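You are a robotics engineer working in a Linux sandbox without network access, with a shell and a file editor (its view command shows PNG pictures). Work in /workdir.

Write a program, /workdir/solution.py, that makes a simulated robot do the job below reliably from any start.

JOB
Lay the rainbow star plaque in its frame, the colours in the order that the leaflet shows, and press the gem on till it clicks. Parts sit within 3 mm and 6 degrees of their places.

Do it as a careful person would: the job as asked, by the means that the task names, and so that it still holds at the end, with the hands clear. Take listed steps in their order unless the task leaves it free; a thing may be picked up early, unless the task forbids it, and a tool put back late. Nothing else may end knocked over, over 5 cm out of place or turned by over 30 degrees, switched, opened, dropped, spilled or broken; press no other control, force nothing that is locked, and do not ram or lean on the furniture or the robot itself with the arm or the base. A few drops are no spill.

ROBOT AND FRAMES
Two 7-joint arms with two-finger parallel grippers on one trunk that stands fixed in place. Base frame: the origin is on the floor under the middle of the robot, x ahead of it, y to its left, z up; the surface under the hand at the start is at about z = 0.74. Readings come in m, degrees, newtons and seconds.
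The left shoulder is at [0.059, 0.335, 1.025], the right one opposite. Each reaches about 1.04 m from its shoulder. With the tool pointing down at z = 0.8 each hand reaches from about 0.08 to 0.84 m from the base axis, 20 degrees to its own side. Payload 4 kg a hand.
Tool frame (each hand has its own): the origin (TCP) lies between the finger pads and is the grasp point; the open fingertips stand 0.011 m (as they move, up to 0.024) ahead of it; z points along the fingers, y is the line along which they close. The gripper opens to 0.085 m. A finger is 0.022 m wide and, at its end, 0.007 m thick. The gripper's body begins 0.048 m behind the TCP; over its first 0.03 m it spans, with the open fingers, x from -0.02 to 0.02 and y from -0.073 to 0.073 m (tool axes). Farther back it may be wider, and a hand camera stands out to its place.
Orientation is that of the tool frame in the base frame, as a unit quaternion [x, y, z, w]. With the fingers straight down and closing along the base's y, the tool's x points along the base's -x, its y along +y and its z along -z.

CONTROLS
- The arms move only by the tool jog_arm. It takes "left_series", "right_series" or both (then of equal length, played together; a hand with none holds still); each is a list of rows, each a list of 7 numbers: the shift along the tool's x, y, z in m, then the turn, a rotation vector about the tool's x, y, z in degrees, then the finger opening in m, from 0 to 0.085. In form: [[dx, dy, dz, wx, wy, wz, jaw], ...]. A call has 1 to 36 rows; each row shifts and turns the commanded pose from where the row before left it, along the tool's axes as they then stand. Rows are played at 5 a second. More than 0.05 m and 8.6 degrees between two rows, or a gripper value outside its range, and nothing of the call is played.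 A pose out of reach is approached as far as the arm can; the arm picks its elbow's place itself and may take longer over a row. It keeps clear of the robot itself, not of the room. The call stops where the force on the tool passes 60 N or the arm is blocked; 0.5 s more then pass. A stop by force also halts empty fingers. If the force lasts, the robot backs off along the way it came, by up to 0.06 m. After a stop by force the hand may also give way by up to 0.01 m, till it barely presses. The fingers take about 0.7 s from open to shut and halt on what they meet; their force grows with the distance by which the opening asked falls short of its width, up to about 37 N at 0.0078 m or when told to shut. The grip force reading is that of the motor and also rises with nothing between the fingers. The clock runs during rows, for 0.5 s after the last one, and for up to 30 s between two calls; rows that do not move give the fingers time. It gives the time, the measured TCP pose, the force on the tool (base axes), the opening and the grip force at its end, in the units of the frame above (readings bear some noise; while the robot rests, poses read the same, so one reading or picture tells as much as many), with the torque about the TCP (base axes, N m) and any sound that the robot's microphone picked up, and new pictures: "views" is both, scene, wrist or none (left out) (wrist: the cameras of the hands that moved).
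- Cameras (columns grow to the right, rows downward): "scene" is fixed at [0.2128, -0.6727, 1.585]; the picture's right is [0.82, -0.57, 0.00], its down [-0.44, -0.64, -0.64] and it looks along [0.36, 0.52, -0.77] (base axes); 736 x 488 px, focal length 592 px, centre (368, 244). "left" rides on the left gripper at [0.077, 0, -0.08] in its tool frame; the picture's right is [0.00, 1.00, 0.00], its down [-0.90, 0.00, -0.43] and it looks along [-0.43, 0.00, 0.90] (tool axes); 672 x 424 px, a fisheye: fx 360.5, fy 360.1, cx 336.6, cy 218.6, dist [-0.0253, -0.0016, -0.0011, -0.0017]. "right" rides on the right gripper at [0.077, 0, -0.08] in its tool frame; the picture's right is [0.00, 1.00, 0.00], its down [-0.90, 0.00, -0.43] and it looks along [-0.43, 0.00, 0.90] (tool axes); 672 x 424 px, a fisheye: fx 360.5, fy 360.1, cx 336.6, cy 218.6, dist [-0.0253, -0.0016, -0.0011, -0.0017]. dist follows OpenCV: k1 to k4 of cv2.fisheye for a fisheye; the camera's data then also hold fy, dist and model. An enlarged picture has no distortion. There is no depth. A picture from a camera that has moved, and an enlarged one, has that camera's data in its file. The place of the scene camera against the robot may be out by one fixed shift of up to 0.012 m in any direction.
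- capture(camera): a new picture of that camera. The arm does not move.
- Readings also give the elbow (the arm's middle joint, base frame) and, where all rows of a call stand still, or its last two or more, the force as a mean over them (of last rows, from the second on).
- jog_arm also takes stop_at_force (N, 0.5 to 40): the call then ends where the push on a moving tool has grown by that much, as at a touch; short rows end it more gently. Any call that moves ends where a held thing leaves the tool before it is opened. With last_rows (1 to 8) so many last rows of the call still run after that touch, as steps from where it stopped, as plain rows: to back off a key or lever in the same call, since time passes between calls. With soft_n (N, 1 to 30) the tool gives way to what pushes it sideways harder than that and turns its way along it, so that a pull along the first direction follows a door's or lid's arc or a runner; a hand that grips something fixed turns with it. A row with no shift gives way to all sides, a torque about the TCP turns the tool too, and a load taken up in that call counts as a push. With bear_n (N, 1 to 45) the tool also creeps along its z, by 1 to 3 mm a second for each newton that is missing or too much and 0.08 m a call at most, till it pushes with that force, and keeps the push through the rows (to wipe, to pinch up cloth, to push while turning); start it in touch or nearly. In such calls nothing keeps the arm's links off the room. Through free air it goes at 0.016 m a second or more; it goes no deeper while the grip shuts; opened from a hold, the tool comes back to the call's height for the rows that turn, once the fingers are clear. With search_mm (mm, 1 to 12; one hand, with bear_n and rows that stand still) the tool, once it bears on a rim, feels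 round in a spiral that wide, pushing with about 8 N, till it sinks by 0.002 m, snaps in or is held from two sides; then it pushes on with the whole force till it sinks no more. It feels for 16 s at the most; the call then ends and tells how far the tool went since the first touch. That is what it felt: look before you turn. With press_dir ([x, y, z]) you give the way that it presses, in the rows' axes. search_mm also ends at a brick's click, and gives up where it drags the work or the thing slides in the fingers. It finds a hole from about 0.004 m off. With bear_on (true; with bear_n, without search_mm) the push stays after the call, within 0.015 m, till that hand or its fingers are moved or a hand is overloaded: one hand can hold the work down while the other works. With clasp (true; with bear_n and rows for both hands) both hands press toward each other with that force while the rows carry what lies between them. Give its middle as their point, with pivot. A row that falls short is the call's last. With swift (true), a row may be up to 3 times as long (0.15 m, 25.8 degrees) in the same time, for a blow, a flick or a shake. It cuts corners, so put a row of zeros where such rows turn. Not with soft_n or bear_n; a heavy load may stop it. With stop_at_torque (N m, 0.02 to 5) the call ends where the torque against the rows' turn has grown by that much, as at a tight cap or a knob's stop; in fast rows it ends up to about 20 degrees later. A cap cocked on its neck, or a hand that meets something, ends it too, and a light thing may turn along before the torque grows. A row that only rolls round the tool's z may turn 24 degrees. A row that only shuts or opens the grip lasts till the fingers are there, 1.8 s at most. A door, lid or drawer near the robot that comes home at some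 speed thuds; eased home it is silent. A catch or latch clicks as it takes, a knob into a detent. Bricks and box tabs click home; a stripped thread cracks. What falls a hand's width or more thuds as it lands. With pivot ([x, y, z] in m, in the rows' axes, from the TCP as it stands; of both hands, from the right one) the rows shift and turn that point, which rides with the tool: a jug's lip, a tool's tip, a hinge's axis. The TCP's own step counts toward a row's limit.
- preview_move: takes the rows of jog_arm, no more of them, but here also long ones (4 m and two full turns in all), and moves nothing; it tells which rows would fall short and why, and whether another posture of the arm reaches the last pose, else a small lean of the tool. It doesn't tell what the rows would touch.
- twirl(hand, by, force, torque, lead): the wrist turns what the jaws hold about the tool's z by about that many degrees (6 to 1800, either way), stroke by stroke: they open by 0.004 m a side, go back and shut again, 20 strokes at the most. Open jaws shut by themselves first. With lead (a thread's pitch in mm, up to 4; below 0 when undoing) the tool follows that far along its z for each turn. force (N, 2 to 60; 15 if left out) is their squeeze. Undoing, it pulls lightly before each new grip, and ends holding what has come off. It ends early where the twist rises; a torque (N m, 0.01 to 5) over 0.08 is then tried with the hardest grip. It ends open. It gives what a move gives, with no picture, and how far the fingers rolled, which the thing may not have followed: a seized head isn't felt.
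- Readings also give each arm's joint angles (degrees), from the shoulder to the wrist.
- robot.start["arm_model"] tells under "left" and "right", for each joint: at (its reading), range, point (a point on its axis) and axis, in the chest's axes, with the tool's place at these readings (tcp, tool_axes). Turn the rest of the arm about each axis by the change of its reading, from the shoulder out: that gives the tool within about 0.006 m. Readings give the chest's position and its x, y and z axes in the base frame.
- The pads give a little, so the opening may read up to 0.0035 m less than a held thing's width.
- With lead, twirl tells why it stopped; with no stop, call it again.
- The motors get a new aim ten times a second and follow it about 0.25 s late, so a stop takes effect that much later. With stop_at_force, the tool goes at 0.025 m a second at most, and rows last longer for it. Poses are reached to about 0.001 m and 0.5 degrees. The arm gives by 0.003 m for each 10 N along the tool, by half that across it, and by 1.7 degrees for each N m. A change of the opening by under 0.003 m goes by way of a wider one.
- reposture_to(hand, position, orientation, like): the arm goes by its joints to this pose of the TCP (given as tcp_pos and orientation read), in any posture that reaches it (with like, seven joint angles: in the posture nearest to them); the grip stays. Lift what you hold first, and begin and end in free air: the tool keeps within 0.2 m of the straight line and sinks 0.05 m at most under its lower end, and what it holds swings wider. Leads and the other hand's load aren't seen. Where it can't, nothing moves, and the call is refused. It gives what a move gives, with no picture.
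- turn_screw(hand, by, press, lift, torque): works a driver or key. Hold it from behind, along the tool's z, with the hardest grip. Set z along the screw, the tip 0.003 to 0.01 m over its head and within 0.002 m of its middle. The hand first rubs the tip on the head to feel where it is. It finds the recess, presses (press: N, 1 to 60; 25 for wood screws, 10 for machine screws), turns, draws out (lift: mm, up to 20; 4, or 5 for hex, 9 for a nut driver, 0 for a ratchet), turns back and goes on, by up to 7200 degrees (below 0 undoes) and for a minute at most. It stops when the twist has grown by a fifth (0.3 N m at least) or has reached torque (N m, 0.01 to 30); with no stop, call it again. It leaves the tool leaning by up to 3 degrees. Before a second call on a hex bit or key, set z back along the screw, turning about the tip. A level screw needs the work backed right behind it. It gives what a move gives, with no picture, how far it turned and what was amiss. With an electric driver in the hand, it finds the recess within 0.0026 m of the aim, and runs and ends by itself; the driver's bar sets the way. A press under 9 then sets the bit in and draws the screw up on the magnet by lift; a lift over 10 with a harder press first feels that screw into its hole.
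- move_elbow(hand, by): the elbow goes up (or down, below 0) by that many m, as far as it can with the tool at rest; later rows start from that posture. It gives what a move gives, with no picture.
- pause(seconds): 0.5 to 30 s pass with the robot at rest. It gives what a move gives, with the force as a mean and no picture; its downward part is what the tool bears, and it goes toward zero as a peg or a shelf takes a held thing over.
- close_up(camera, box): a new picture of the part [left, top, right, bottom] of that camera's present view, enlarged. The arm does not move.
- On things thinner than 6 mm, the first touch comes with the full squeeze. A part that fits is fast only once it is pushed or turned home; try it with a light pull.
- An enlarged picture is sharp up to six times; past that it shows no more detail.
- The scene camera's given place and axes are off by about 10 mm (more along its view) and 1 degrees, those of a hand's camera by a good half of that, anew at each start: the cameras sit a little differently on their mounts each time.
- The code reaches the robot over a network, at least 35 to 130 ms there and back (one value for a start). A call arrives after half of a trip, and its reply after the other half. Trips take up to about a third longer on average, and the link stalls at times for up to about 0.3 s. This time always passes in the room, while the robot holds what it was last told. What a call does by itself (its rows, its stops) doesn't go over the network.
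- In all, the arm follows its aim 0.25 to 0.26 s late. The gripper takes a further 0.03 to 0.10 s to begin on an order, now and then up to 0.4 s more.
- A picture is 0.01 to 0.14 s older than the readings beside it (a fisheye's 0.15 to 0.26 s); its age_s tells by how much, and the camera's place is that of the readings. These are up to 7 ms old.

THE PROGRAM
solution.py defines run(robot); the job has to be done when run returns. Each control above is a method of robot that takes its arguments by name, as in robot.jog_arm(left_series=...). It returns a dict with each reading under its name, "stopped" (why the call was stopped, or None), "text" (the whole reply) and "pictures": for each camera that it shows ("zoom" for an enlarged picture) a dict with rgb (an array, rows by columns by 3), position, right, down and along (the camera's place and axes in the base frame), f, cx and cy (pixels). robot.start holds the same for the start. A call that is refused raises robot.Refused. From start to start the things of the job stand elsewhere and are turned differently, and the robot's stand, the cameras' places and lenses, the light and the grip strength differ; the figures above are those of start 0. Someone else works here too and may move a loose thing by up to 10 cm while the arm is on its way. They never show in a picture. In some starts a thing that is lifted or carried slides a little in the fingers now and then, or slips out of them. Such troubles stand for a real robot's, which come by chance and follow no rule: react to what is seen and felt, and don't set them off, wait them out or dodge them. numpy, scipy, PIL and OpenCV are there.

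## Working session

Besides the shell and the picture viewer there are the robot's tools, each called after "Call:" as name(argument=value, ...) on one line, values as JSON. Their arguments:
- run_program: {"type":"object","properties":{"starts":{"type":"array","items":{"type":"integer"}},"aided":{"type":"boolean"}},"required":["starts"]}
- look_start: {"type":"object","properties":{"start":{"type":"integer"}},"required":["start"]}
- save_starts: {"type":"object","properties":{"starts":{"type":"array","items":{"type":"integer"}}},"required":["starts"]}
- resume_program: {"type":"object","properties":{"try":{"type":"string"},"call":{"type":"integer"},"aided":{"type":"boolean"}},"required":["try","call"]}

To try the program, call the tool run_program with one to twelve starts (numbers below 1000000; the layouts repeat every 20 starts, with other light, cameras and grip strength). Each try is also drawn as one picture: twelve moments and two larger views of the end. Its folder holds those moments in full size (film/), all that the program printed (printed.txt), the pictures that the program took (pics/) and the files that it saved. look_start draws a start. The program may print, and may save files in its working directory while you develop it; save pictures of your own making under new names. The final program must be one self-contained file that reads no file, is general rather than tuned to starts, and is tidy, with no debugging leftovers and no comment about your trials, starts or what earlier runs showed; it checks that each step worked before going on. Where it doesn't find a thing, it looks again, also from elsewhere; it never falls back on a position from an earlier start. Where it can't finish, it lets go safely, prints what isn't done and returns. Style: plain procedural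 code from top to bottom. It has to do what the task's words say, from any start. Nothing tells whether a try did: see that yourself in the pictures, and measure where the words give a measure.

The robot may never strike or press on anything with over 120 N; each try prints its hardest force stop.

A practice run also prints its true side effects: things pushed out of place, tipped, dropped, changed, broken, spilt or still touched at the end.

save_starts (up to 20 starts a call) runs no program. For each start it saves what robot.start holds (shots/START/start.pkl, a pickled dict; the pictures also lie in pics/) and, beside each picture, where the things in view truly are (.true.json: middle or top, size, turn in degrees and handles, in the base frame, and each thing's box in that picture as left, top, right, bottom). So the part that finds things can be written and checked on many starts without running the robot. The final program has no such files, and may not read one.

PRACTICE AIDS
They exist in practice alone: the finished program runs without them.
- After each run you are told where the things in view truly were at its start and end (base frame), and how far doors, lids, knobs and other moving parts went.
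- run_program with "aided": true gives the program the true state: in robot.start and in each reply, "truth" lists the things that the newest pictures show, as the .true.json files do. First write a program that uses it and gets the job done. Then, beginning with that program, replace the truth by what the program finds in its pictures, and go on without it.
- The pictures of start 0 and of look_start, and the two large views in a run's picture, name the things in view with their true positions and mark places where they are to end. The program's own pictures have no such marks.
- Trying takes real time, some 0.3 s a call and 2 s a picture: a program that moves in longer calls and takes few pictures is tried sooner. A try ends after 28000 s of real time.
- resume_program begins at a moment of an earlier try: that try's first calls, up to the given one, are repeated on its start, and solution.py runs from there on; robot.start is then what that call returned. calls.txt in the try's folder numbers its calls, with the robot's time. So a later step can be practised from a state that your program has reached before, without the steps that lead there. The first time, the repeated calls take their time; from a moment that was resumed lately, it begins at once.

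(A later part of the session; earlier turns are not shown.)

View /workdir/pics/m.png

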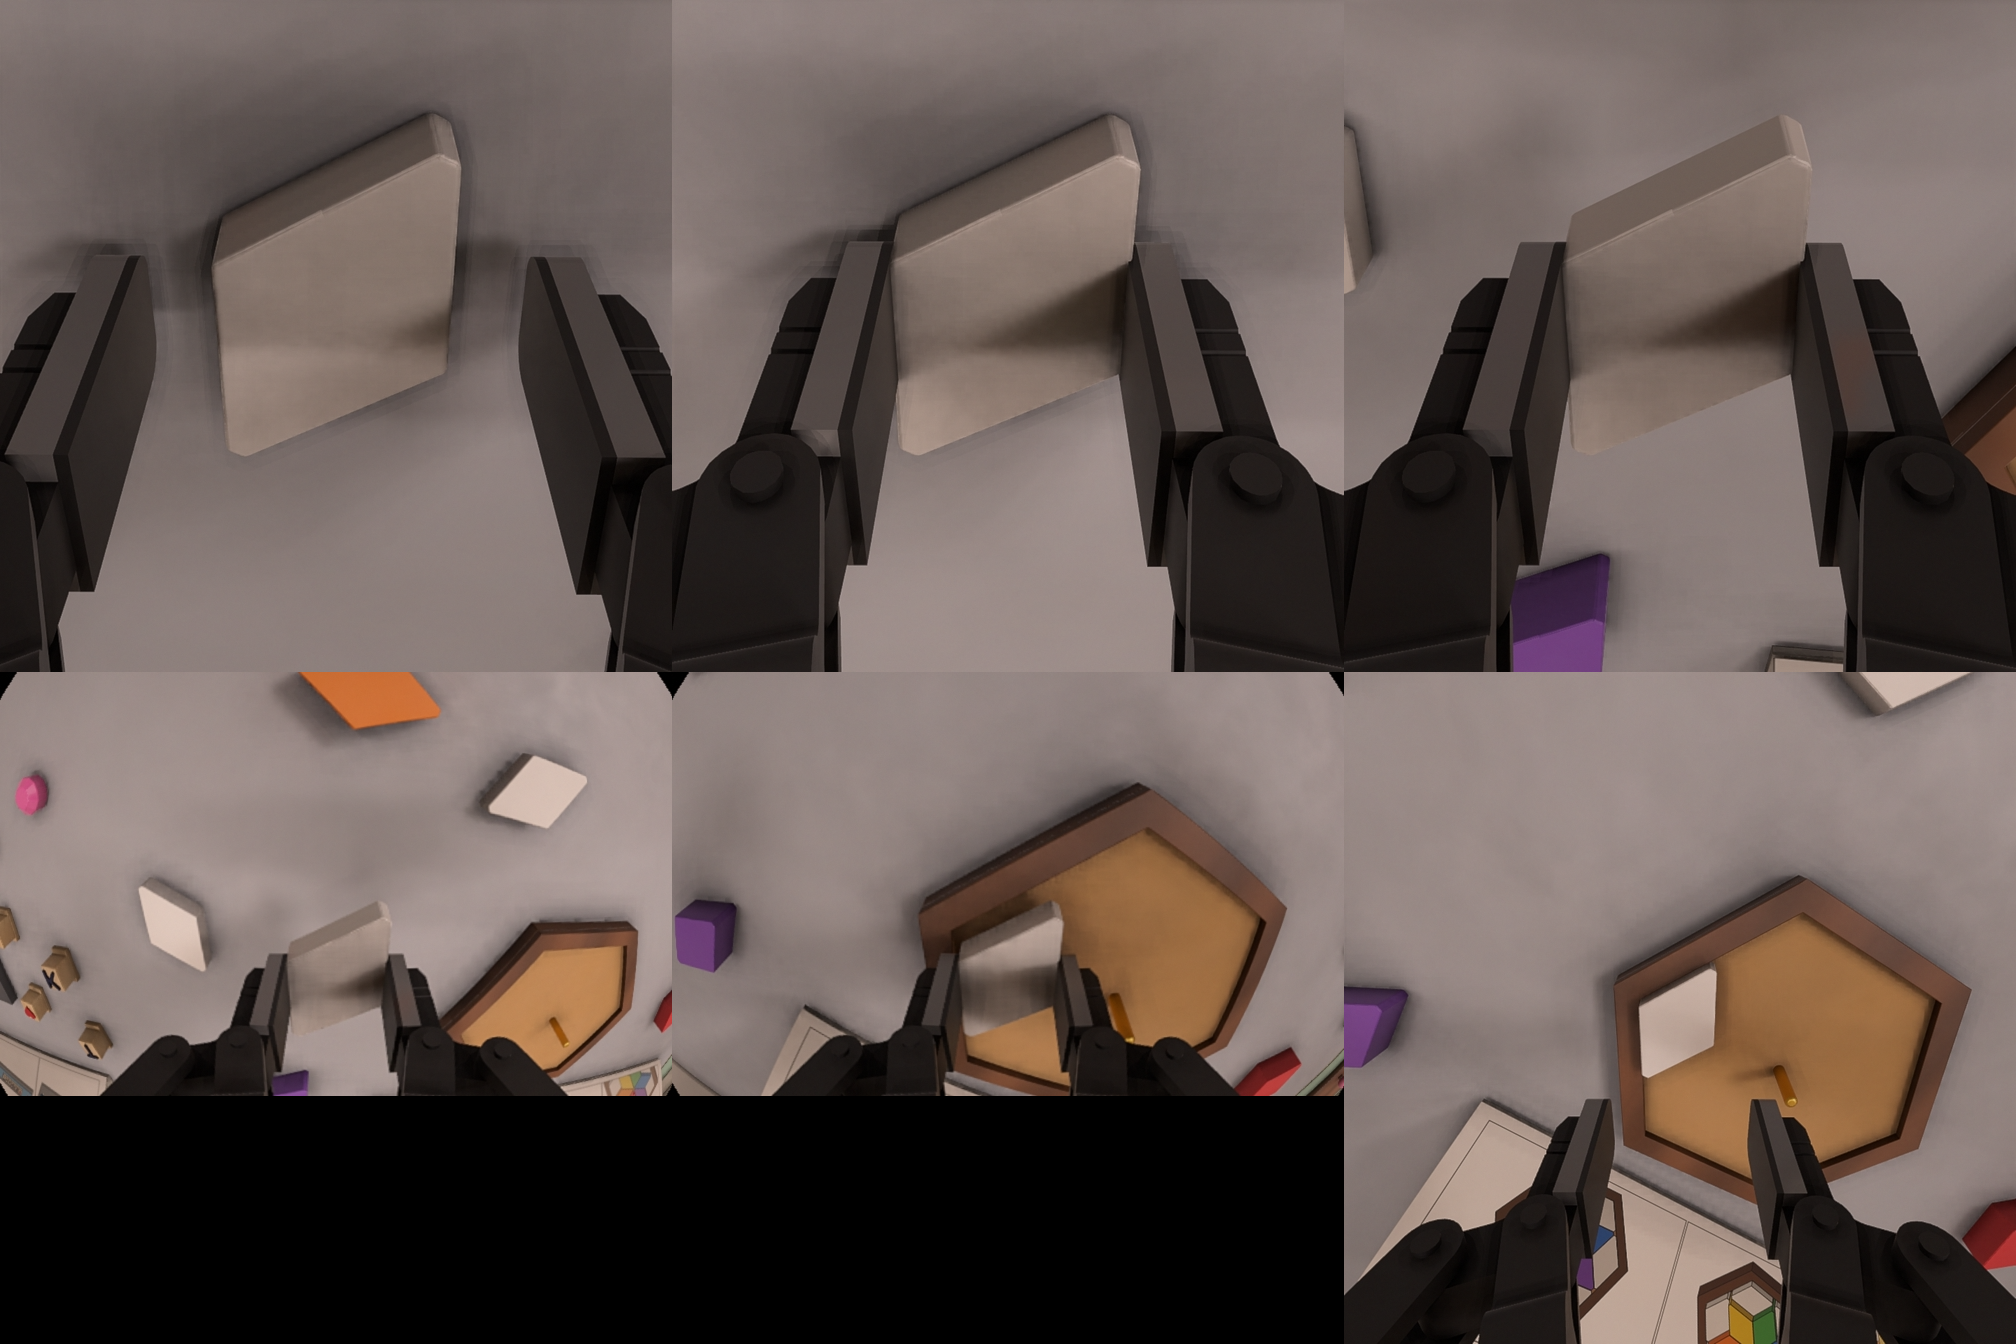

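```bash
cd /workdir; cat dev/explore4.py; cut -c1-120 runs/006_start0/printed.txt | head -70; cut -c1-140 runs/005_start0/printed.txt
```

```text
def run(robot):
    S['r']=robot.start; S['robot']=robot; h='right'
    move('left',[0.40,0.42,1.05],ori(0))
    R=ori(0)
    move(h,[0.58,-0.1,0.87],R,0.034)
    c=np.zeros(3); p0,R0=pose(h)
    def step(d,n=1,still=2,w=(0,0,0),**kw):
        nonlocal c
        d=np.array(d,float)/1000; c=c+R@d
        S['r']=robot.jog_arm(right_series=[[*map(float,d/n),*[x/n for x in w],0.034]]*n+[[0]*6+[0.034]]*still,**kw)
        p,R1=pose(h)
        return tuple(np.round((p-p0-c)*1000,1).tolist())+tuple(np.round(np.degrees(Rot.from_matrix(R0.T@R1).as_rotvec()),1).tolist() if any(w) else ())
    print('still',[step([0,0,0]) for i in range(4)])
    print('tiny',[step([0.01,0,0]) for i in range(6)])
    print('x0.2',[step([0.2,0,0]) for i in range(12)])
    print('y0.2',[step([0,0.2,0]) for i in range(12)])
    print('z1',[step([0,0,1]) for i in range(12)])
    print('z-1',[step([0,0,-1]) for i in range(12)])
    print('z+-6',[step([0,0,6*(-1)**i]) for i in range(10)])
    print('z+-6 slow',[step([0,0,6*(-1)**i],n=10) for i in range(10)])
    print('z+-6 saf',[step([0,0,6*(-1)**i],n=3,stop_at_force=5) for i in range(10)])
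    print('z+-6 long still',[step([0,0,6*(-1)**i],n=1,still=12) for i in range(8)])
    print('rz',[step([0,0,0],w=(0,0,0.1)) for i in range(12)])
    print('rx',[step([0,0,0],w=(0.1,0,0)) for i in range(8)])
 left [0.4002 0.4199 1.0477] err [ 0.2 -0.1 -2.3] [0. 0. 0.] None F [-0.5, -0.1, -0.2] 0.0851 0.1 t 2.4
 right [ 0.5792 -0.1013  0.8673] err [-0.8 -1.3 -2.7] [ 0.11 -0.11  0.  ] None F [-0.5, 0.6, -0.5] 0.0344 0.0 t 4.9
still [(-0.2, 0.0, 0.3), (-0.2, 0.0, 0.2), (-0.2, 0.0, 0.2), (-0.2, 0.0, 0.2)]
tiny [(-0.2, 0.0, 0.2), (-0.2, 0.0, 0.2), (-0.2, 0.0, 0.2), (-0.2, 0.0, 0.2), (-0.2, 0.0, 0.2), (-0.1, 0.0, 0.2)]
x0.2 [(0.1, 0.0, 0.2), (0.3, -0.1, 1.3), (-0.5, 0.7, 2.5), (-0.3, 0.7, 2.5), (-0.1, 0.6, 2.5), (0.5, 0.5, 3.4), (0.6, 0.
y0.2 [(0.3, 0.3, 2.6), (0.3, 0.1, 2.5), (0.7, 0.5, 2.2), (0.8, 0.3, 2.3), (0.6, 1.7, 2.4), (0.6, 1.5, 2.5), (0.6, 1.2, 2
z1 [(1.0, 1.1, 2.5), (1.1, 1.1, 3.6), (0.4, 1.5, 3.5), (-0.1, 0.6, 3.4), (-0.2, 0.9, 3.3), (0.6, 0.3, 4.3), (0.8, 0.3, 4
z-1 [(0.4, 0.5, 3.3), (0.5, 0.4, 3.3), (0.4, 1.8, 3.3), (1.3, 1.3, 3.5), (0.7, 0.3, 3.5), (1.0, 1.3, 3.7), (0.7, 1.2, 3.
z+-6 [(-0.4, 0.5, 2.1), (-0.2, 0.9, 2.5), (0.5, -0.0, 2.2), (-0.2, 0.3, 2.7), (0.2, 1.1, 1.8), (0.7, 0.2, 2.5), (1.3, 1.
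z+-6 slow [(1.5, 0.6, 2.6), (-0.0, 0.1, 2.7), (0.1, 0.5, 2.0), (0.1, 0.5, 2.1), (0.9, 0.8, 3.3), (0.8, 0.1, 2.3), (0.9, 
z+-6 saf [(0.2, -0.2, 2.9), (0.3, -0.1, 2.1), (0.6, 0.2, 1.8), (0.4, 0.1, 2.2), (0.4, 0.2, 2.1), (0.9, 1.1, 3.2), (0.4, 
z+-6 long still [(0.5, 1.1, 3.0), (0.3, 1.2, 3.1), (1.0, 1.9, 3.2), (0.6, 1.1, 2.9), (0.6, 1.5, 2.7), (1.0, 2.0, 2.2), (
rz [(0.9, 1.4, 2.9, 0.0, 0.0, 0.0), (1.0, 1.4, 2.9, 0.0, 0.0, 0.0), (1.0, 1.4, 3.0, 0.0, -0.0, 0.5), (0.5, 2.1, 2.8, 0.0
rx [(0.2, 0.8, 1.7, 0.0, -0.0, 1.0), (0.4, 0.9, 2.9, 0.0, -0.0, 1.0), (0.4, 0.9, 2.8, 0.0, -0.0, 1.0), (0.4, 1.0, 2.7, 0
 left [0.4002 0.4199 1.0477] err [ 0.2 -0.1 -2.3] [0. 0. 0.] None F [-0.5, -0.1, -0.2] 0.0851 0.1 t 2.4
 right [ 0.3587 -0.1004  0.8467] err [-1.3 -0.4 -3.3] [0. 0. 0.] None F [-0.5, 0.6, -0.5] 0.0851 0.2 t 4.7
 right [ 0.3604 -0.1006  0.7782] err [ 0.4 -0.6  3.2] [0. 0. 0.] None F [-0.1, 0.1, -0.2] 0.0851 0.1 t 6.1
touch right [ 0.3608 -0.1007  0.7507] err [ 0.8 -0.7  5.7] [0. 0. 0.] stopped in row 16 (right hand): the force on the tool changed by as mu
t: 9.8
left_tcp_pos: [0.4001, 0.4199, 1.0477]
left_orientation: [0.0, 1.0, 0.0, 0.0]
left_force: [-0.3, 0.0, 0.5]
left_moment: [-0.01, 0.03, -0.02]
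left_gripper_width: 0.0851
left_gripper_force: 0.0
left_joint angles: [-69.5, 18.1, -70.9, 97.6, 17.6, 76.9, 175.4]
left_elbow: [0.0946, 0.4484, 1.4288]
right_tcp_pos: [0.3608, -0.1007, 0.7507]
right_orientation: [0.0, 1.0, 0.0, 0.0]
right_force: [0.2, -1.2, 0.4]
right_moment: [0.0, 0.0, 0.01]
right_gripper_width: 0.0851
right_gripper_force: 0.2
right_joint angles: [9.7, 47.0, -40.0, 118.8, 55.1, 35.0, 90.9]
right_elbow: [0.3603, -0.2835, 1.3168]
right joints allow a turn about the tool's z of: [360.0, -100.0]
chest position: [-0.0001, 0.0, 1.0249]
chest axes: [[1.0, 0.0, 0.0], [0.0, 1.0, 0.0], [0.0, 0.0, 1.0]]
stopped in row 16 (right hand): the force on the tool changed by as much as was asked; the commanded pose now lies on the row's line, as far
pause right [ 0.3605 -0.0991  0.7511] err [0. 0. 0.] [0. 0. 0.] None F [0.6, -0.8, 0.2] 0.0851 0.4 t 10.8
 right [ 0.3591 -0.1017  0.7749] err [-0.9 -1.7 -0.1] [ 0.   -0.11  0.  ] None F [0.4, 0.1, -0.1] 0.0604 0.0 t 12.0
touch right [ 0.3609 -0.1007  0.7589] err [ 0.9 -0.7 13.9] [0. 0. 0.] stopped in row 10 (right hand): the force on the tool changed by as mu
pause right [ 0.361  -0.1009  0.7589] err [0. 0. 0.] [0. 0. 0.] None F [0.8, 0.8, -0.1] 0.0604 0.1 t 15.5
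 right [ 0.3597 -0.1     0.7745] err [-0.3  0.  -0.5] [ 0.   -0.11  0.  ] None F [0.6, -0.6, 0.1] 0.0451 0.0 t 16.7
touch right [ 0.3605 -0.0992  0.7617] err [ 0.5  0.8 16.7] [0. 0. 0.] stopped in row 9 (right hand): the force on the tool changed by as muc
pause right [ 0.3604 -0.0992  0.7617] err [0. 0. 0.] [0. 0. 0.] None F [-0.4, -0.3, -0.5] 0.0451 0.1 t 20.1
 right [ 0.3616 -0.1002  0.7736] err [ 1.6 -0.2 -1.4] [0.23 0.23 0.  ] None F [0.4, -1.1, -0.6] 0.0336 0.1 t 21.2
touch right [ 0.3593 -0.1002  0.7633] err [-0.7 -0.2 18.3] [0.11 0.23 0.  ] stopped in row 8 (right hand): the force on the tool changed by 
pause right [ 0.3592 -0.1003  0.7633] err [0. 0. 0.] [0. 0. 0.] None F [-0.4, 0.6, 0.0] 0.0336 0.0 t 24.5
 right [ 0.3592 -0.0993  0.7739] err [-0.8  0.7 -1.1] [-0.11 -0.23  0.  ] None F [-0.2, -0.2, 0.7] 0.0256 0.1 t 25.6
touch right [ 0.3603 -0.0995  0.764 ] err [ 0.3  0.5 19. ] [-0.11 -0.23  0.  ] stopped in row 8 (right hand): the force on the tool changed 
pause right [ 0.3603 -0.0994  0.764 ] err [0. 0. 0.] [0. 0. 0.] None F [0.1, -0.4, 0.4] 0.0256 0.1 t 28.7
 right [ 0.3589 -0.1005  0.7747] err [-1.1 -0.5 -0.3] [-0.11  0.46 -0.11] None F [0.2, 0.2, 0.2] 0.0002 30.1 t 29.9
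touch right [ 0.3609 -0.1006  0.7637] err [ 0.9 -0.6 18.7] [ 0.   -0.11 -0.11] stopped in row 8 (right hand): the force on the tool changed 
pause right [ 0.3606 -0.1004  0.7637] err [0. 0. 0.] [0. 0. 0.] None F [-0.1, 0.4, 0.1] 0.0002 29.9 t 33.1
 right [ 0.3608 -0.0998  0.8499] err [ 0.8  0.2 -0.1] [0.   0.46 0.  ] None F [0.5, 0.3, -0.1] 0.0502 0.0 t 34.7
gross right [ 0.6255 -0.1041  0.8611] err [-2.2  -1.08  1.1 ] [-0.1  -0.06  0.03] None F [0.4, -1.2, -0.6] 0.0502 0.1 t 38.7
down right [ 0.6291 -0.1024  0.8194] err [ 1.4   0.62 -0.6 ] [-0.1  -0.06  0.03] None F [0.1, -0.5, -0.3] 0.0502 0.0 t 40.6
  again right [ 0.6271 -0.1028  0.8204] err [-0.6   0.22  0.4 ] [-0.1  -0.06  0.03] None F [0.1, -0.2, -0.3] 0.0502 0.0 t 42.8
  again right [ 0.6284 -0.1035  0.8209] err [ 0.7  -0.48  0.9 ] [-0.1  -0.06  0.03] None F [-0.4, 0.3, -0.4] 0.0502 0.1 t 44.7
  again right [ 0.6274 -0.1023  0.8194] err [-0.3   0.72 -0.6 ] [0.16 0.38 0.03] None F [-1.0, 0.9, 0.0] 0.0502 0.0 t 46.7
    sink right [ 0.6275 -0.1022  0.8149] err [ 0.1  0.1 -0.5] [0. 0. 0.] None F [-0.8, -0.2, -0.5] 0.0502 0.0 t 48.2
    sink right [ 0.627  -0.1014  0.8114] err [-0.5  0.8  0.5] [0. 0. 0.] None F [0.7, 0.4, -0.7] 0.0502 0.1 t 49.8
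gross right [ 0.566  -0.0488  0.8602] err [ 0.35 -0.13  0.2 ] [ 0.15 -0.21 -0.23] None F [0.2, 0.1, 0.0] 0.0502 0.1 t 54.2
down right [ 0.5659 -0.0495  0.8201] err [ 0.25 -0.83  0.1 ] [ 0.13 -0.1   0.34] None F [0.0, 0.0, -0.7] 0.0502 0.1 t 56.1
  direct right [ 0.5646 -0.0493  0.8197] err [-1.05 -0.63 -0.3 ] [-0.26  0.19 -0.23] None F [0.8, 0.2, -0.3] 0.0502 0.0 t 57.3
  direct right [ 0.5668 -0.0481  0.8206] err [1.15 0.57 0.6 ] [ 0.13 -0.1  -0.23] None F [-0.1, -0.2, 0.1] 0.0502 0.0 t 58.6
  direct right [ 0.5654 -0.0484  0.8197] err [-0.25  0.27 -0.3 ] [ 0.13 -0.1   0.34] None F [0.4, 0.4, 0.9] 0.0502 0.0 t 59.8
    sink right [ 0.5651 -0.0486  0.8154] err [-0.3 -0.2 -0.3] [0. 0. 0.] None F [-0.3, 0.0, 0.3] 0.0502 0.1 t 61.3
    sink right [ 0.5656 -0.0484  0.8111] err [ 0.5  0.2 -0.3] [0. 0. 0.] None F [0.8, -0.3, 0.1] 0.0502 0.1 t 62.9
gross right [ 0.6239 -0.0563  0.8608] err [-0.76  0.75  0.8 ] [-0.36  0.01 -0.19] None F [-0.4, 0.0, -0.5] 0.0502 0.1 t 65.2
down right [ 0.625  -0.0571  0.8202] err [ 0.34 -0.05  0.2 ] [-0.08 -0.22 -0.08] None F [0.5, 0.5, 0.3] 0.0502 0.1 t 67.2
  again right [ 0.6248 -0.0567  0.8198] err [ 0.14  0.35 -0.2 ] [ 0.18  0.18 -0.08] None F [0.1, 0.5, -0.5] 0.0502 0.0 t 69.2
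  again right [ 0.6259 -0.0572  0.819 ] err [ 1.24 -0.15 -1.  ] [0.29 0.14 0.39] None F [-0.2, 0.4, 0.3] 0.0502 0.2 t 71.3
  again right [ 0.6234 -0.0572  0.8208] err [-1.26 -0.15  0.8 ] [-0.08 -0.22 -0.19] None F [0.5, 0.2, 0.7] 0.0502 0.0 t 73.5
    sink right [ 0.6238 -0.0574  0.8157] err [ 0.4 -0.2 -1.1] [0. 0. 0.] None F [-0.9, 0.1, -0.6] 0.0502 0.0 t 75.0
    sink right [ 0.6238 -0.0576  0.8121] err [ 0.  -0.2  0.4] [0. 0. 0.] None F [0.5, -0.4, 0.6] 0.0502 0.0 t 76.6
gross right [ 0.6577 -0.0488  0.8606] err [ 0.19 -0.39  0.6 ] [-0.12  0.2   0.1 ] None F [0.5, 0.6, 0.4] 0.0502 0.1 t 79.7
down right [ 0.6567 -0.0475  0.8197] err [-0.81  0.91 -0.3 ] [-0.12  0.2   0.1 ] None F [0.3, 0.2, -0.7] 0.0502 0.1 t 81.7
  direct right [ 0.6575 -0.0475  0.8201] err [-0.01  0.91  0.1 ] [ 0.02 -0.26 -0.15] None F [-0.6, -0.6, -0.5] 0.0502 0.0 t 82.8
  direct right [ 0.6571 -0.0494  0.8209] err [-0.41 -0.99  0.9 ] [ 0.02 -0.26 -0.15] None F [0.0, -0.7, -0.2] 0.0502 0.2 t 84.0
  direct right [ 0.6576 -0.0486  0.8206] err [ 0.09 -0.19  0.6 ] [-0.27  0.24  0.16] None F [0.1, 0.0, 0.5] 0.0502 0.0 t 85.2
    sink right [ 0.6591 -0.0483  0.8158] err [ 1.5  0.3 -0.8] [ 0.1   0.06 -0.  ] None F [0.5, 0.4, -0.3] 0.0502 0.0 t 86.7
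    sink right [ 0.6588 -0.0485  0.812 ] err [-0.3 -0.2  0.2] [0. 0. 0.] None F [0.1, -0.1, -0.1] 0.0502 0.1 t 88.3
gross right [ 0.6491 -0.1265  0.8591] err [-0.64  0.14 -0.9 ] [ 0.22 -0.14 -0.12] None F [-0.1, 0.6, 0.1] 0.0502 0.0 t 92.0
down right [ 0.6504 -0.1257  0.8192] err [ 0.66  0.94 -0.8 ] [ 0.11 -0.01  0.34] None F [0.1, -0.6, 0.8] 0.0502 0.0 t 93.8
  again right [ 0.6486 -0.1271  0.821 ] err [-1.14 -0.46  1.  ] [ 0.11 -0.01 -0.12] None F [1.0, -0.3, 0.6] 0.0502 0.1 t 95.9
  again right [ 0.6514 -0.1274  0.8201] err [ 1.66 -0.76  0.1 ] [-0.32  0.26 -0.12] None F [0.6, 0.7, 0.4] 0.0502 0.1 t 97.9
  again right [ 0.6482 -0.1273  0.8197] err [-1.54 -0.66 -0.3 ] [ 0.    0.   -0.12] None F [0.1, 0.4, 0.5] 0.0502 0.0 t 100.0
    sink right [ 0.6483 -0.1274  0.8156] err [ 0.1 -0.1 -0.1] [0. 0. 0.] None F [0.3, 0.0, -0.5] 0.0502 0.0 t 101.6
    sink right [ 0.6484 -0.1273  0.8114] err [ 0.1  0.1 -0.2] [0. 0. 0.] None F [0.5, 0.2, -0.1] 0.0502 0.0 t 103.1
gross right [ 0.5812 -0.0449  0.8594] err [-0.37 -1.22 -0.6 ] [-0.18 -0.18  0.35] None F [-0.5, -0.7, 0.3] 0.0502 0.1 t 104.9
down right [ 0.5808 -0.0423  0.8208] err [-0.77  1.38  0.8 ] [-0.08 -0.22 -0.12] None F [0.8, -0.1, -0.4] 0.0502 0.2 t 106.7
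  direct right [ 0.582  -0.044   0.8204] err [ 0.43 -0.32  0.4 ] [ 0.29  0.14 -0.12] None F [-0.3, 0.3, 0.7] 0.0502 0.1 t 107.8
  direct right [ 0.582  -0.0439  0.8205] err [ 0.43 -0.22  0.5 ] [ 0.29  0.14 -0.12] None F [0.0, -0.2, 0.0] 0.0502 0.2 t 109.0
  direct right [ 0.5815 -0.0434  0.8195] err [-0.07  0.28 -0.5 ] [-0.18 -0.18  0.35] None F [0.1, -0.5, -0.3] 0.0502 0.1 t 110.1
    sink right [ 0.5815 -0.0433  0.8157] err [0.  0.1 0.2] [ 0.11 -0.04  0.  ] None F [-0.3, 0.1, -1.5] 0.0502 0.1 t 111.7
    sink right [ 0.5815 -0.0433  0.8115] err [ 0.   0.  -0.2] [0. 0. 0.] None F [0.4, -0.5, -0.1] 0.0502 0.0 t 113.2
 right [ 0.5122 -0.2447  0.8487] err [-1.8  0.3 -1.3] [-0.23 -0.12 -0.28] None F [-0.4, 0.4, 0.1] 0.0551 0.1 t 115.5
 right [ 0.5149 -0.2456  0.799 ] err [ 0.9 -0.6 -1. ] [-0.    0.23  0.18] None F [-0.4, -0.1, 0.9] 0.0551 0.0 t 116.9
 right [ 0.5138 -0.244   0.7711] err [-0.2  1.   2.1] [-0.    0.23  0.18] None F [0.5, 0.1, -0.1] 0.0551 0.1 t 119.0
 right [ 0.514  -0.2448  0.7687] err [ 0.   0.2 -0.3] [ 0.   -0.23 -0.17] None F [-1.2, 0.8, -0.7] 0.0551 0.1 t 120.2
jaw right [ 0.514  -0.2448  0.7689] err [0. 0. 0.] [0. 0. 0.] None F [0.1, 0.6, 1.5] 0.0343 36.4 t 122.1
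 right [ 0.5168 -0.2466  0.8309] err [ 2.8 -1.6  0.9] [ 0.   -0.23 -0.17] None F [0.0, -0.7, -0.6] 0.0343 36.8 t 123.8
 right [ 0.6135 -0.1353  0.8284] err [-0.5  0.7 -1.6] [-0.31  0.27  0.27] None F [-0.4, 0.1, 0.1] 0.0343 37.3 t 126.2
 right [ 0.6141 -0.1355  0.7884] err [ 0.1  0.5 -1.6] [ 0.14 -0.08 -0.34] None F [0.5, -0.9, -0.6] 0.0343 36.5 t 127.4
touch right [ 0.6122 -0.1345  0.7789] err [-1.8  1.5  8.9] [ 0.14 -0.08  0.27] stopped in row 9 (right hand): the force on the tool changed 
 right [ 0.6122 -0.1346  0.7799] err [ 0.  -0.1  0. ] [ 0.14 -0.08 -0.34] None F [-0.3, -0.7, 1.0] 0.0343 37.2 t 131.5
push right [ 0.6127 -0.1368  0.78  ] err [ 0.5 -0.2  0.1] [-0.17  0.19  0.16] None F [-0.5, 0.2, -0.3] 0.0343 36.6 t 133.8
push right [ 0.6128 -0.1384  0.7794] err [ 0.1  0.4 -0.6] [0.11 0.03 0.27] None F [-0.4, -0.2, 0.3] 0.0343 36.8 t 135.8
push right [ 0.6127 -0.1399  0.7804] err [-0.1  0.5  1. ] [ 0.14 -0.08 -0.2 ] None F [0.3, -0.2, 0.2] 0.0343 37.1 t 137.7
push right [ 0.6132 -0.1424  0.7803] err [ 0.5 -0.5 -0.1] [ 0.14 -0.08 -0.34] None F [0.0, -0.7, 0.0] 0.0343 36.6 t 139.7
push right [ 0.6124 -0.145   0.7804] err [-0.8 -0.6  0.1] [-0.31  0.27  0.27] None F [-0.3, 0.3, 0.4] 0.0343 36.8 t 141.7
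jaw right [ 0.6124 -0.1451  0.7804] err [0. 0. 0.] [0. 0. 0.] None F [0.2, 0.0, 0.0] 0.0421 0.1 t 143.4
 right [ 0.6115 -0.1431  0.851 ] err [-0.9  2.   0.6] [ 0.14 -0.08  0.27] None F [0.6, 0.5, -0.6] 0.0421 0.2 t 144.7
```

```bash
cd /workdir; python3 - <<'E'
import pickle,numpy as np,glob,json
for s in range(20):
    st=pickle.load(open(f'shots/{s}/start.pkl','rb'))
    T={}
    for f in glob.glob(f'shots/{s}/pics/*.true.json'):
        j=json.load(open(f)); j=j if isinstance(j,list) else j.get('things',j)
        for t in j: T[(t['name'],tuple(t['centre']))]=t
    print(s,np.round(st['left_joint angles']).astype(int),np.round(st['right_joint angles']).astype(int),np.round(st['left_tcp_pos'],2),np.round(st['right_tcp_pos'],2),[(t['centre'][:2],t['yaw']) for t in T.values() if t['name'] in('leaflet',)])
E
```

```text
0 [-13  32 -53  77  25  83 141] [-30  23 -73  88  22  86 136] [0.51 0.19 1.04] [ 0.42 -0.2   1.08] []
1 [ -8  27 -36  86  16  72 151] [-44  38 -86  92  38  86 136] [0.5  0.21 1.  ] [ 0.46 -0.29  1.03] []
2 [-15  27 -46  82  19  80 148] [-30  32 -67  86  29  81 142] [0.5  0.22 1.04] [ 0.48 -0.25  1.03] []
3 [  24   26   42   91  -19   69 -158] [ -4  19 -42  83  12  83 143] [0.51 0.36 0.98] [ 0.43 -0.15  1.08] []
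4 [ 19  23 -20  80   8  78 141] [-39  29 -74  85  28  87 146] [0.45 0.08 1.04] [ 0.47 -0.28  1.07] []
5 [  3  20 -34  84  11  79 142] [ -7  18 -44  84  13  83 143] [0.44 0.14 1.05] [ 0.43 -0.16  1.08] []
6 [ -6  31 -43  78  21  79 144] [-36  50 -82  81  50  89 138] [0.52 0.17 1.02] [ 0.55 -0.31  0.99] []
7 [ 13  19 -22  80   7  82 145] [-39  39 -70  82  36  84 150] [0.44 0.12 1.07] [ 0.53 -0.34  1.02] []
8 [  29   27   47   85  -20   77 -160] [ -7  33 -44  81  23  75 142] [0.53 0.34 1.01] [ 0.52 -0.17  0.99] []
9 [  38   35   63   85  -32   79 -153] [  2  34 -39  71  21  82 141] [0.54 0.32 0.99] [ 0.53 -0.13  1.02] []
10 [-28  46 -65  75  41  83 146] [-13  32 -51  81  25  79 142] [0.57 0.3  0.98] [ 0.51 -0.19  1.02] []
11 [  6  32 -28  78  15  73 145] [-28  31 -66  81  28  86 142] [0.53 0.14 0.98] [ 0.49 -0.24  1.06] []
12 [ -2  16 -34  89   9  78 147] [ -3  19 -42  81  12  84 142] [0.43 0.17 1.06] [ 0.44 -0.15  1.09] []
13 [-40  28 -74  85  27  87 147] [ 11  20 -28  78   9  84 142] [0.46 0.28 1.07] [ 0.45 -0.11  1.08] []
14 [ -7  27 -39  78  17  81 148] [-26  27 -54  91  22  74 149] [0.51 0.19 1.04] [ 0.48 -0.26  1.01] []
15 [-46  25 -74  87  24  86 152] [  4  34 -38  70  20  82 141] [0.45 0.31 1.08] [ 0.53 -0.12  1.02] []
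16 [ -5  17 -39  88  11  78 145] [-32  23 -74  89  22  85 136] [0.43 0.16 1.06] [ 0.41 -0.2   1.08] []
17 [-37  25 -65  87  23  83 151] [-13  33 -51  83  26  76 141] [0.46 0.28 1.06] [ 0.51 -0.19  1.  ] []
18 [-27  23 -52  86  18  80 154] [  1  34 -39  75  21  78 140] [0.47 0.27 1.05] [ 0.53 -0.13  1.  ] []
19 [-12  27 -38  89  17  71 151] [  5  22 -34  82  12  80 140] [0.5  0.22 0.99] [ 0.44 -0.12  1.05] []
```

```bash
cd /workdir; grep -m2 "commanded pose now" runs/005_start0/printed.txt; cat > dev/ortho.py <<'E'
import pickle,numpy as np,cv2,sys
def proj(p,X):
    R=np.array([p['right'],p['down'],p['along']]).T
    q=(X-p['position'])@R
    if 'dist' in p:
        r=np.hypot(q[...,0],q[...,1])+1e-9; th=np.arctan2(r,q[...,2]); k=p['dist']
        d=th*(1+k[0]*th**2+k[1]*th**4+k[2]*th**6+k[3]*th**8)
        return np.stack([q[...,0]/r*d*p['f']+p['cx'],q[...,1]/r*d*p['fy']+p['cy']],-1)
    return q[...,:2]/q[...,2:]*p['f']+[p['cx'],p['cy']]
def ortho(p,z=0.742,res=0.002):
    x=np.arange(1.15,0.2,-res);y=np.arange(0.7,-0.8,-res)
    X=np.stack([*np.meshgrid(x,y,indexing='ij'),np.full((len(x),len(y)),z)],-1)
    P=proj(p,X).astype('f4'); return cv2.remap(p['rgb'],P[...,0],P[...,1],cv2.INTER_LINEAR)
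if __name__=='__main__':
    rows=[]
    for s in map(int,sys.argv[1:]):
        D,T=pickle.load(open(f'runs/007_start{s}/data.pkl','rb'))
        print(s,[(t['name'],t['centre'],t['size'],t['yaw']) for t in T if 'leaflet' in t['name'] or 'frame' in t['name']])
        r=[]
        for n in ('leftB','rightB'):
            im=ortho(D[n][2])
            for x in np.arange(.3,1.1,.1): cv2.line(im,(0,int((1.15-x)*500)),(8,int((1.15-x)*500)),(255,0,0))
            for y in np.arange(-.7,.7,.1): cv2.line(im,(int((.7-y)*500),0),(int((.7-y)*500),8),(255,0,0))
            r.append(im)
        rows.append(np.hstack(r))
    cv2.imwrite('pics/m.png',np.vstack(rows)[...,::-1])
E
python3 dev/ortho.py 27 32 35 29
```

```text
touch right [ 0.3608 -0.1007  0.7507] err [ 0.8 -0.7  5.7] [0. 0. 0.] stopped in row 16 (right hand): the force on the tool changed by as much as was asked; the commanded pose now lies on the row's line, as far along as the tool got F [0.2, -1.2, 0.4] 0.0851 0.2 t 9.8
stopped in row 16 (right hand): the force on the tool changed by as much as was asked; the commanded pose now lies on the row's line, as far along as the tool got
27 [('plaque frame', [0.664, -0.13, 0.759], [0.188, 0.163, 0.038], -90.0), ('leaflet', [0.896, -0.107, 0.873], [0.42, 0.193, 0.265], -89.0)]
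32 [('plaque frame', [0.688, -0.02, 0.759], [0.188, 0.163, 0.038], -96.0), ('leaflet', [0.909, 0.092, 0.873], [0.42, 0.193, 0.265], -87.0)]
35 [('plaque frame', [0.602, 0.09, 0.759], [0.188, 0.163, 0.038], 96.0), ('leaflet', [0.84, 0.044, 0.873], [0.42, 0.193, 0.265], -88.0)]
29 [('plaque frame', [0.715, 0.05, 0.759], [0.188, 0.163, 0.038], -67.0), ('leaflet', [0.967, -0.009, 0.873], [0.42, 0.193, 0.265], -93.0)]
```

View /workdir/pics/m.png

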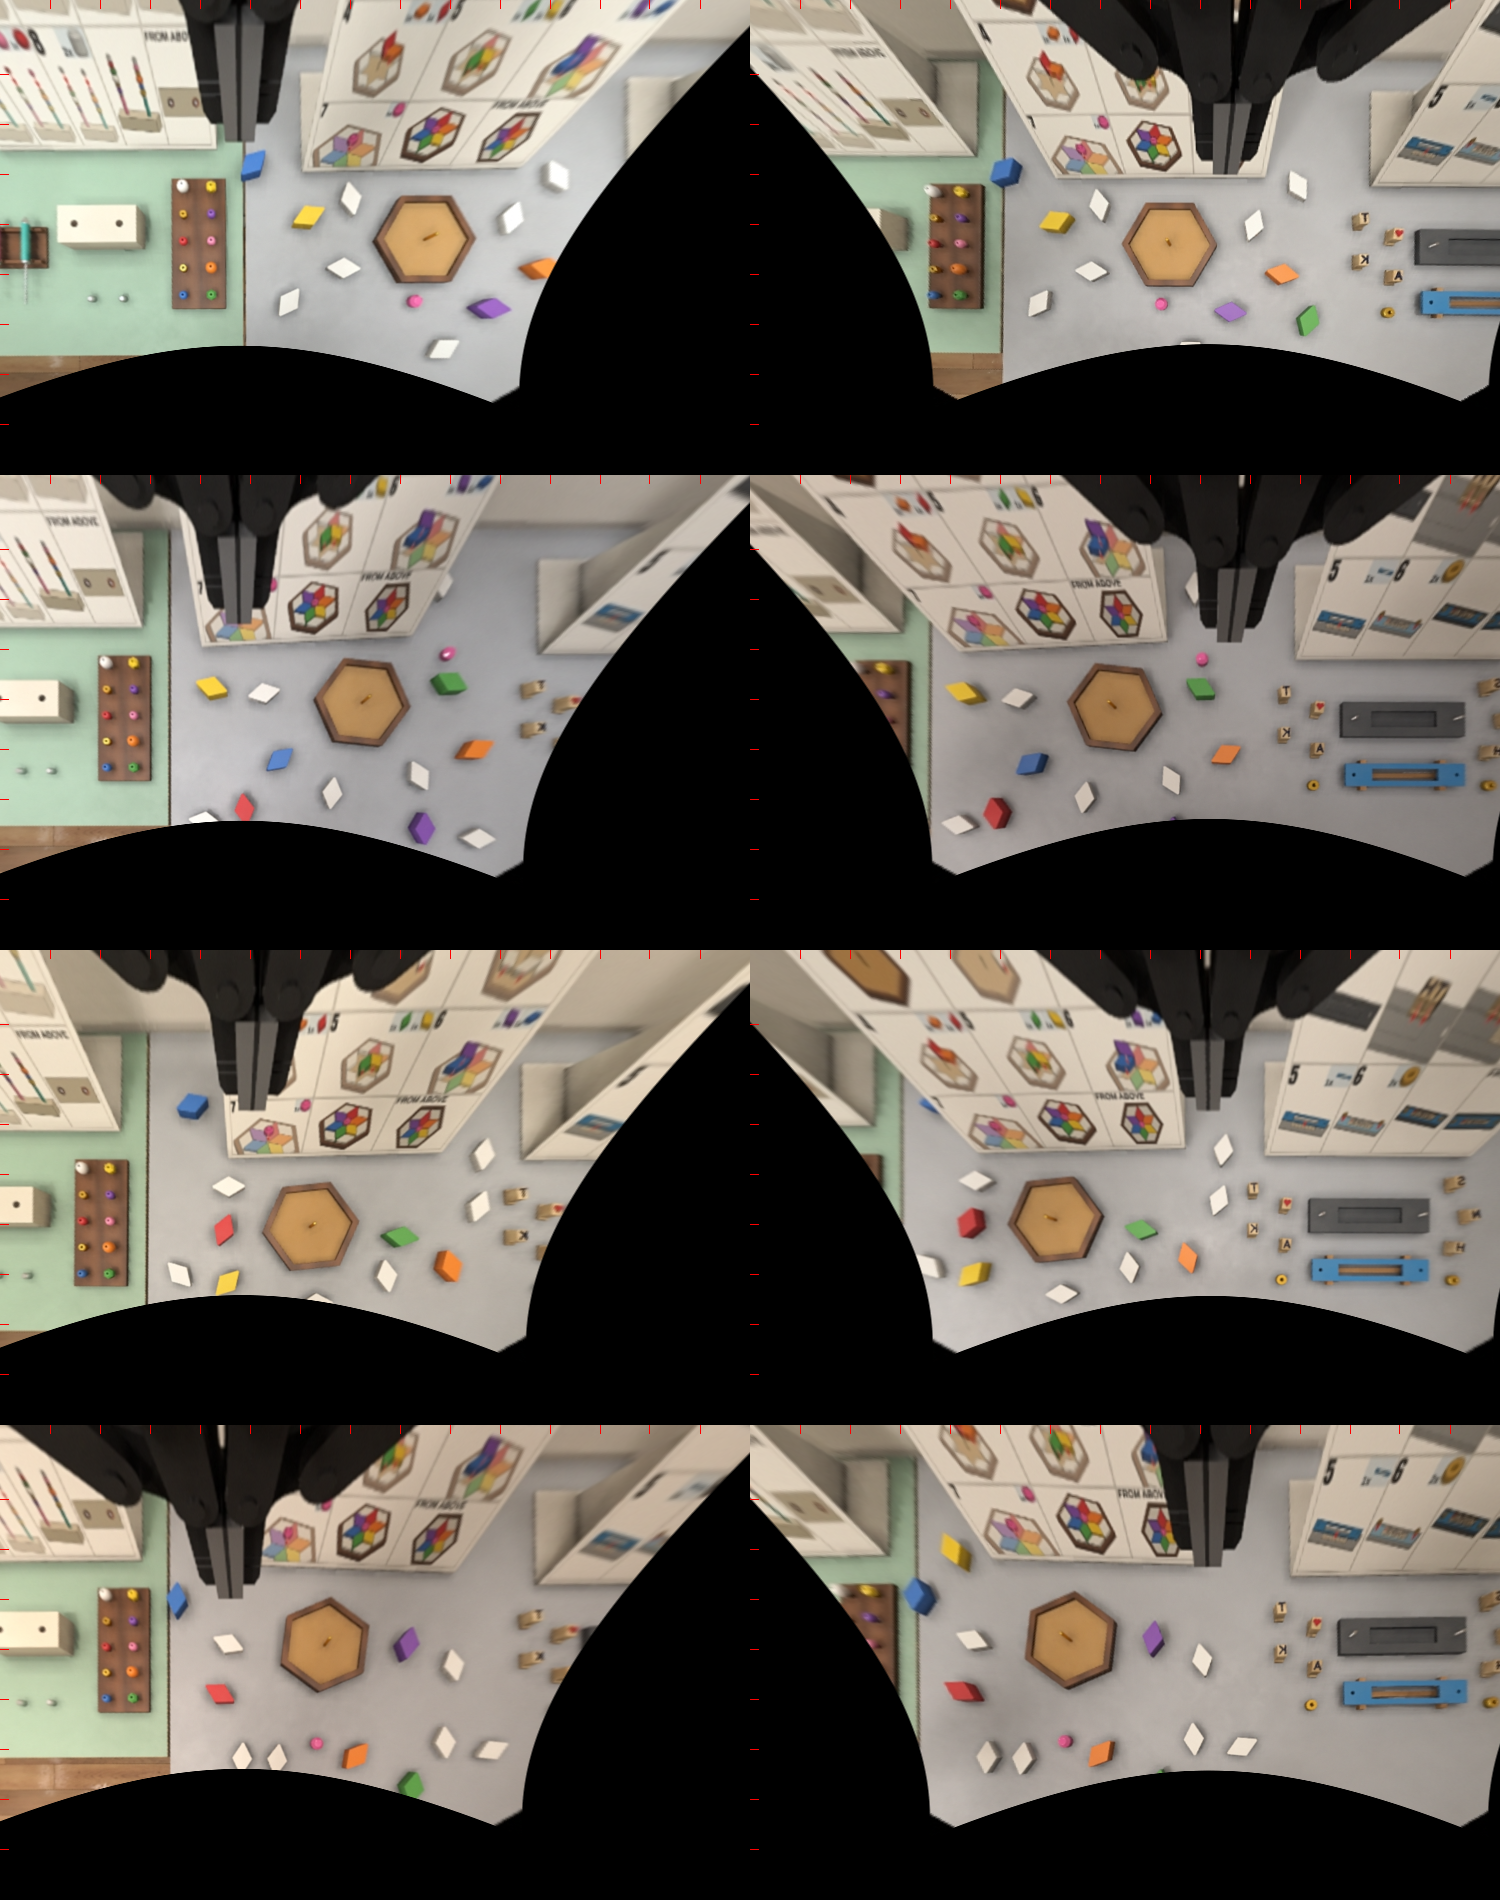

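```bash
cd /workdir; cat > dev/data.py <<'E'
import pickle,glob,json,numpy as np
def survey_sets():
    for s in (21,25,27,28,29,32,34,35,38,39):
        D,T=pickle.load(open(f'runs/007_start{s}/data.pkl','rb'))
        yield s,[(n,)+D[n] for n in ('leftA','rightA','leftB','rightB')],T
def start_sets():
    for s in range(20):
        st=pickle.load(open(f'shots/{s}/start.pkl','rb'));T={}
        for f in glob.glob(f'shots/{s}/pics/*.true.json'):
            j=json.load(open(f)); j=j if isinstance(j,list) else j.get('things',j)
            for t in j: T[(t['name'],tuple(t['centre']))]=t
        yield s,[(h,h,st,st['pictures'][h]) for h in ('left','right')],list(T.values())
E
cat > dev/colstat.py <<'E'
import sys;sys.path.insert(0,'dev')
from data import *; from ortho import proj; import cv2
rows=[]
for s,V,T in list(survey_sets())+list(start_sets()):
    for n,h,r,p in V:
        im=p['rgb'].astype('f4')
        g=np.stack(np.meshgrid(np.arange(.3,.75,.01),np.arange(-.3,.3,.01)),-1).reshape(-1,2); P=proj(p,np.c_[g,np.full(len(g),.74)]).astype(int)
        P=P[(P[:,0]>0)&(P[:,0]<671)&(P[:,1]>0)&(P[:,1]<280)]; c=im[P[:,1],P[:,0]]; tab=np.median(c/c.mean(1,keepdims=True).clip(1),0); lev=np.median(c)
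        hsv=cv2.cvtColor(im/tab.astype('f4')/255,cv2.COLOR_RGB2HSV)
        for t in T:
            if t['name'] in('low diamond tile','tall diamond tile','centre gem','plaque frame','thumb nut'):
                X=np.array(t['centre']);X[2]=t['foot_top_z'][1]-0.004
                pts=[(t['name'],X)]
                if t['name']=='plaque frame': pts=[('floor',np.array([X[0]-.035,X[1],.75])),('wall',np.array([X[0]-.078,X[1],.755]))]
                for nm,X in pts:
                    u,v=proj(p,X).astype(int)
                    if 30<u<640 and 3<v<290: rows.append((nm,*np.median(hsv[v-1:v+2,u-1:u+2].reshape(-1,3),0),lev/255,*tab))
R=np.array([r[1:] for r in rows]);N=np.array([r[0] for r in rows])
def show(nm,a):
    print(nm,len(a),'H',np.percentile(a[:,0],[0,3,50,97,100]).round(),'S',np.percentile(a[:,1],[0,3,50,97,100]).round(2),'V/t',np.percentile(a[:,2]/a[:,3],[0,3,50,97,100]).round(2))
for nm in set(N): show(nm,R[N==nm])
a=R[(N=='tall diamond tile')&(R[:,1]>.3)];a[:,0]=(a[:,0]+20)%360-20
for lo,hi in((-20,12),(12,38),(38,70),(70,170),(170,240),(240,310)): show((lo,hi),a[(a[:,0]>=lo)&(a[:,0]<hi)])
print(np.percentile(R[:,3:],[0,50,100],axis=0))
E
python3 dev/colstat.py
```

```text
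centre gem 63 H [105. 269. 332. 335. 336.] S [0.01 0.01 0.47 0.56 0.57] V/t [0.9  0.95 1.2  1.45 1.49]
tall diamond tile 313 H [  0.   0. 110. 360. 360.] S [0.05 0.37 0.59 0.75 0.78] V/t [0.49 0.89 1.2  1.43 1.54]
thumb nut 22 H [39. 39. 42. 56. 56.] S [0.2  0.27 0.58 0.7  0.71] V/t [0.63 0.63 1.   1.3  1.35]
floor 79 H [33. 33. 34. 34. 34.] S [0.11 0.48 0.5  0.52 0.52] V/t [0.45 0.98 1.07 1.19 1.23]
low diamond tile 344 H [  3.  32.  46. 232. 348.] S [0.   0.01 0.05 0.09 0.16] V/t [0.72 0.97 1.34 1.46 1.54]
wall 80 H [ 17.  20.  23. 213. 229.] S [0.01 0.01 0.39 0.49 0.5 ] V/t [0.34 0.35 0.67 1.01 1.15]
(-20, 12) 60 H [-1. -1.  0.  1.  1.] S [0.33 0.42 0.61 0.66 0.67] V/t [1.03 1.08 1.22 1.36 1.38]
(12, 38) 60 H [23. 24. 26. 30. 31.] S [0.44 0.53 0.67 0.77 0.78] V/t [0.74 1.09 1.34 1.43 1.47]
(38, 70) 58 H [46. 46. 49. 60. 67.] S [0.5  0.5  0.67 0.75 0.78] V/t [1.18 1.19 1.35 1.52 1.54]
(70, 170) 34 H [108. 109. 110. 112. 112.] S [0.37 0.39 0.46 0.5  0.51] V/t [0.49 0.81 0.97 1.08 1.09]
(170, 240) 37 H [213. 214. 216. 218. 219.] S [0.38 0.47 0.58 0.61 0.62] V/t [0.99 1.04 1.18 1.24 1.25]
(240, 310) 57 H [272. 273. 274. 275. 275.] S [0.38 0.39 0.44 0.49 0.49] V/t [0.6  0.82 1.03 1.14 1.21]
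[[0.54901963 0.93513513 0.9363817  0.84392011]
 [0.67450982 1.0330739  1.00342178 0.96521735]
 [0.8392157  1.21875    1.01999998 1.06902981]]
```

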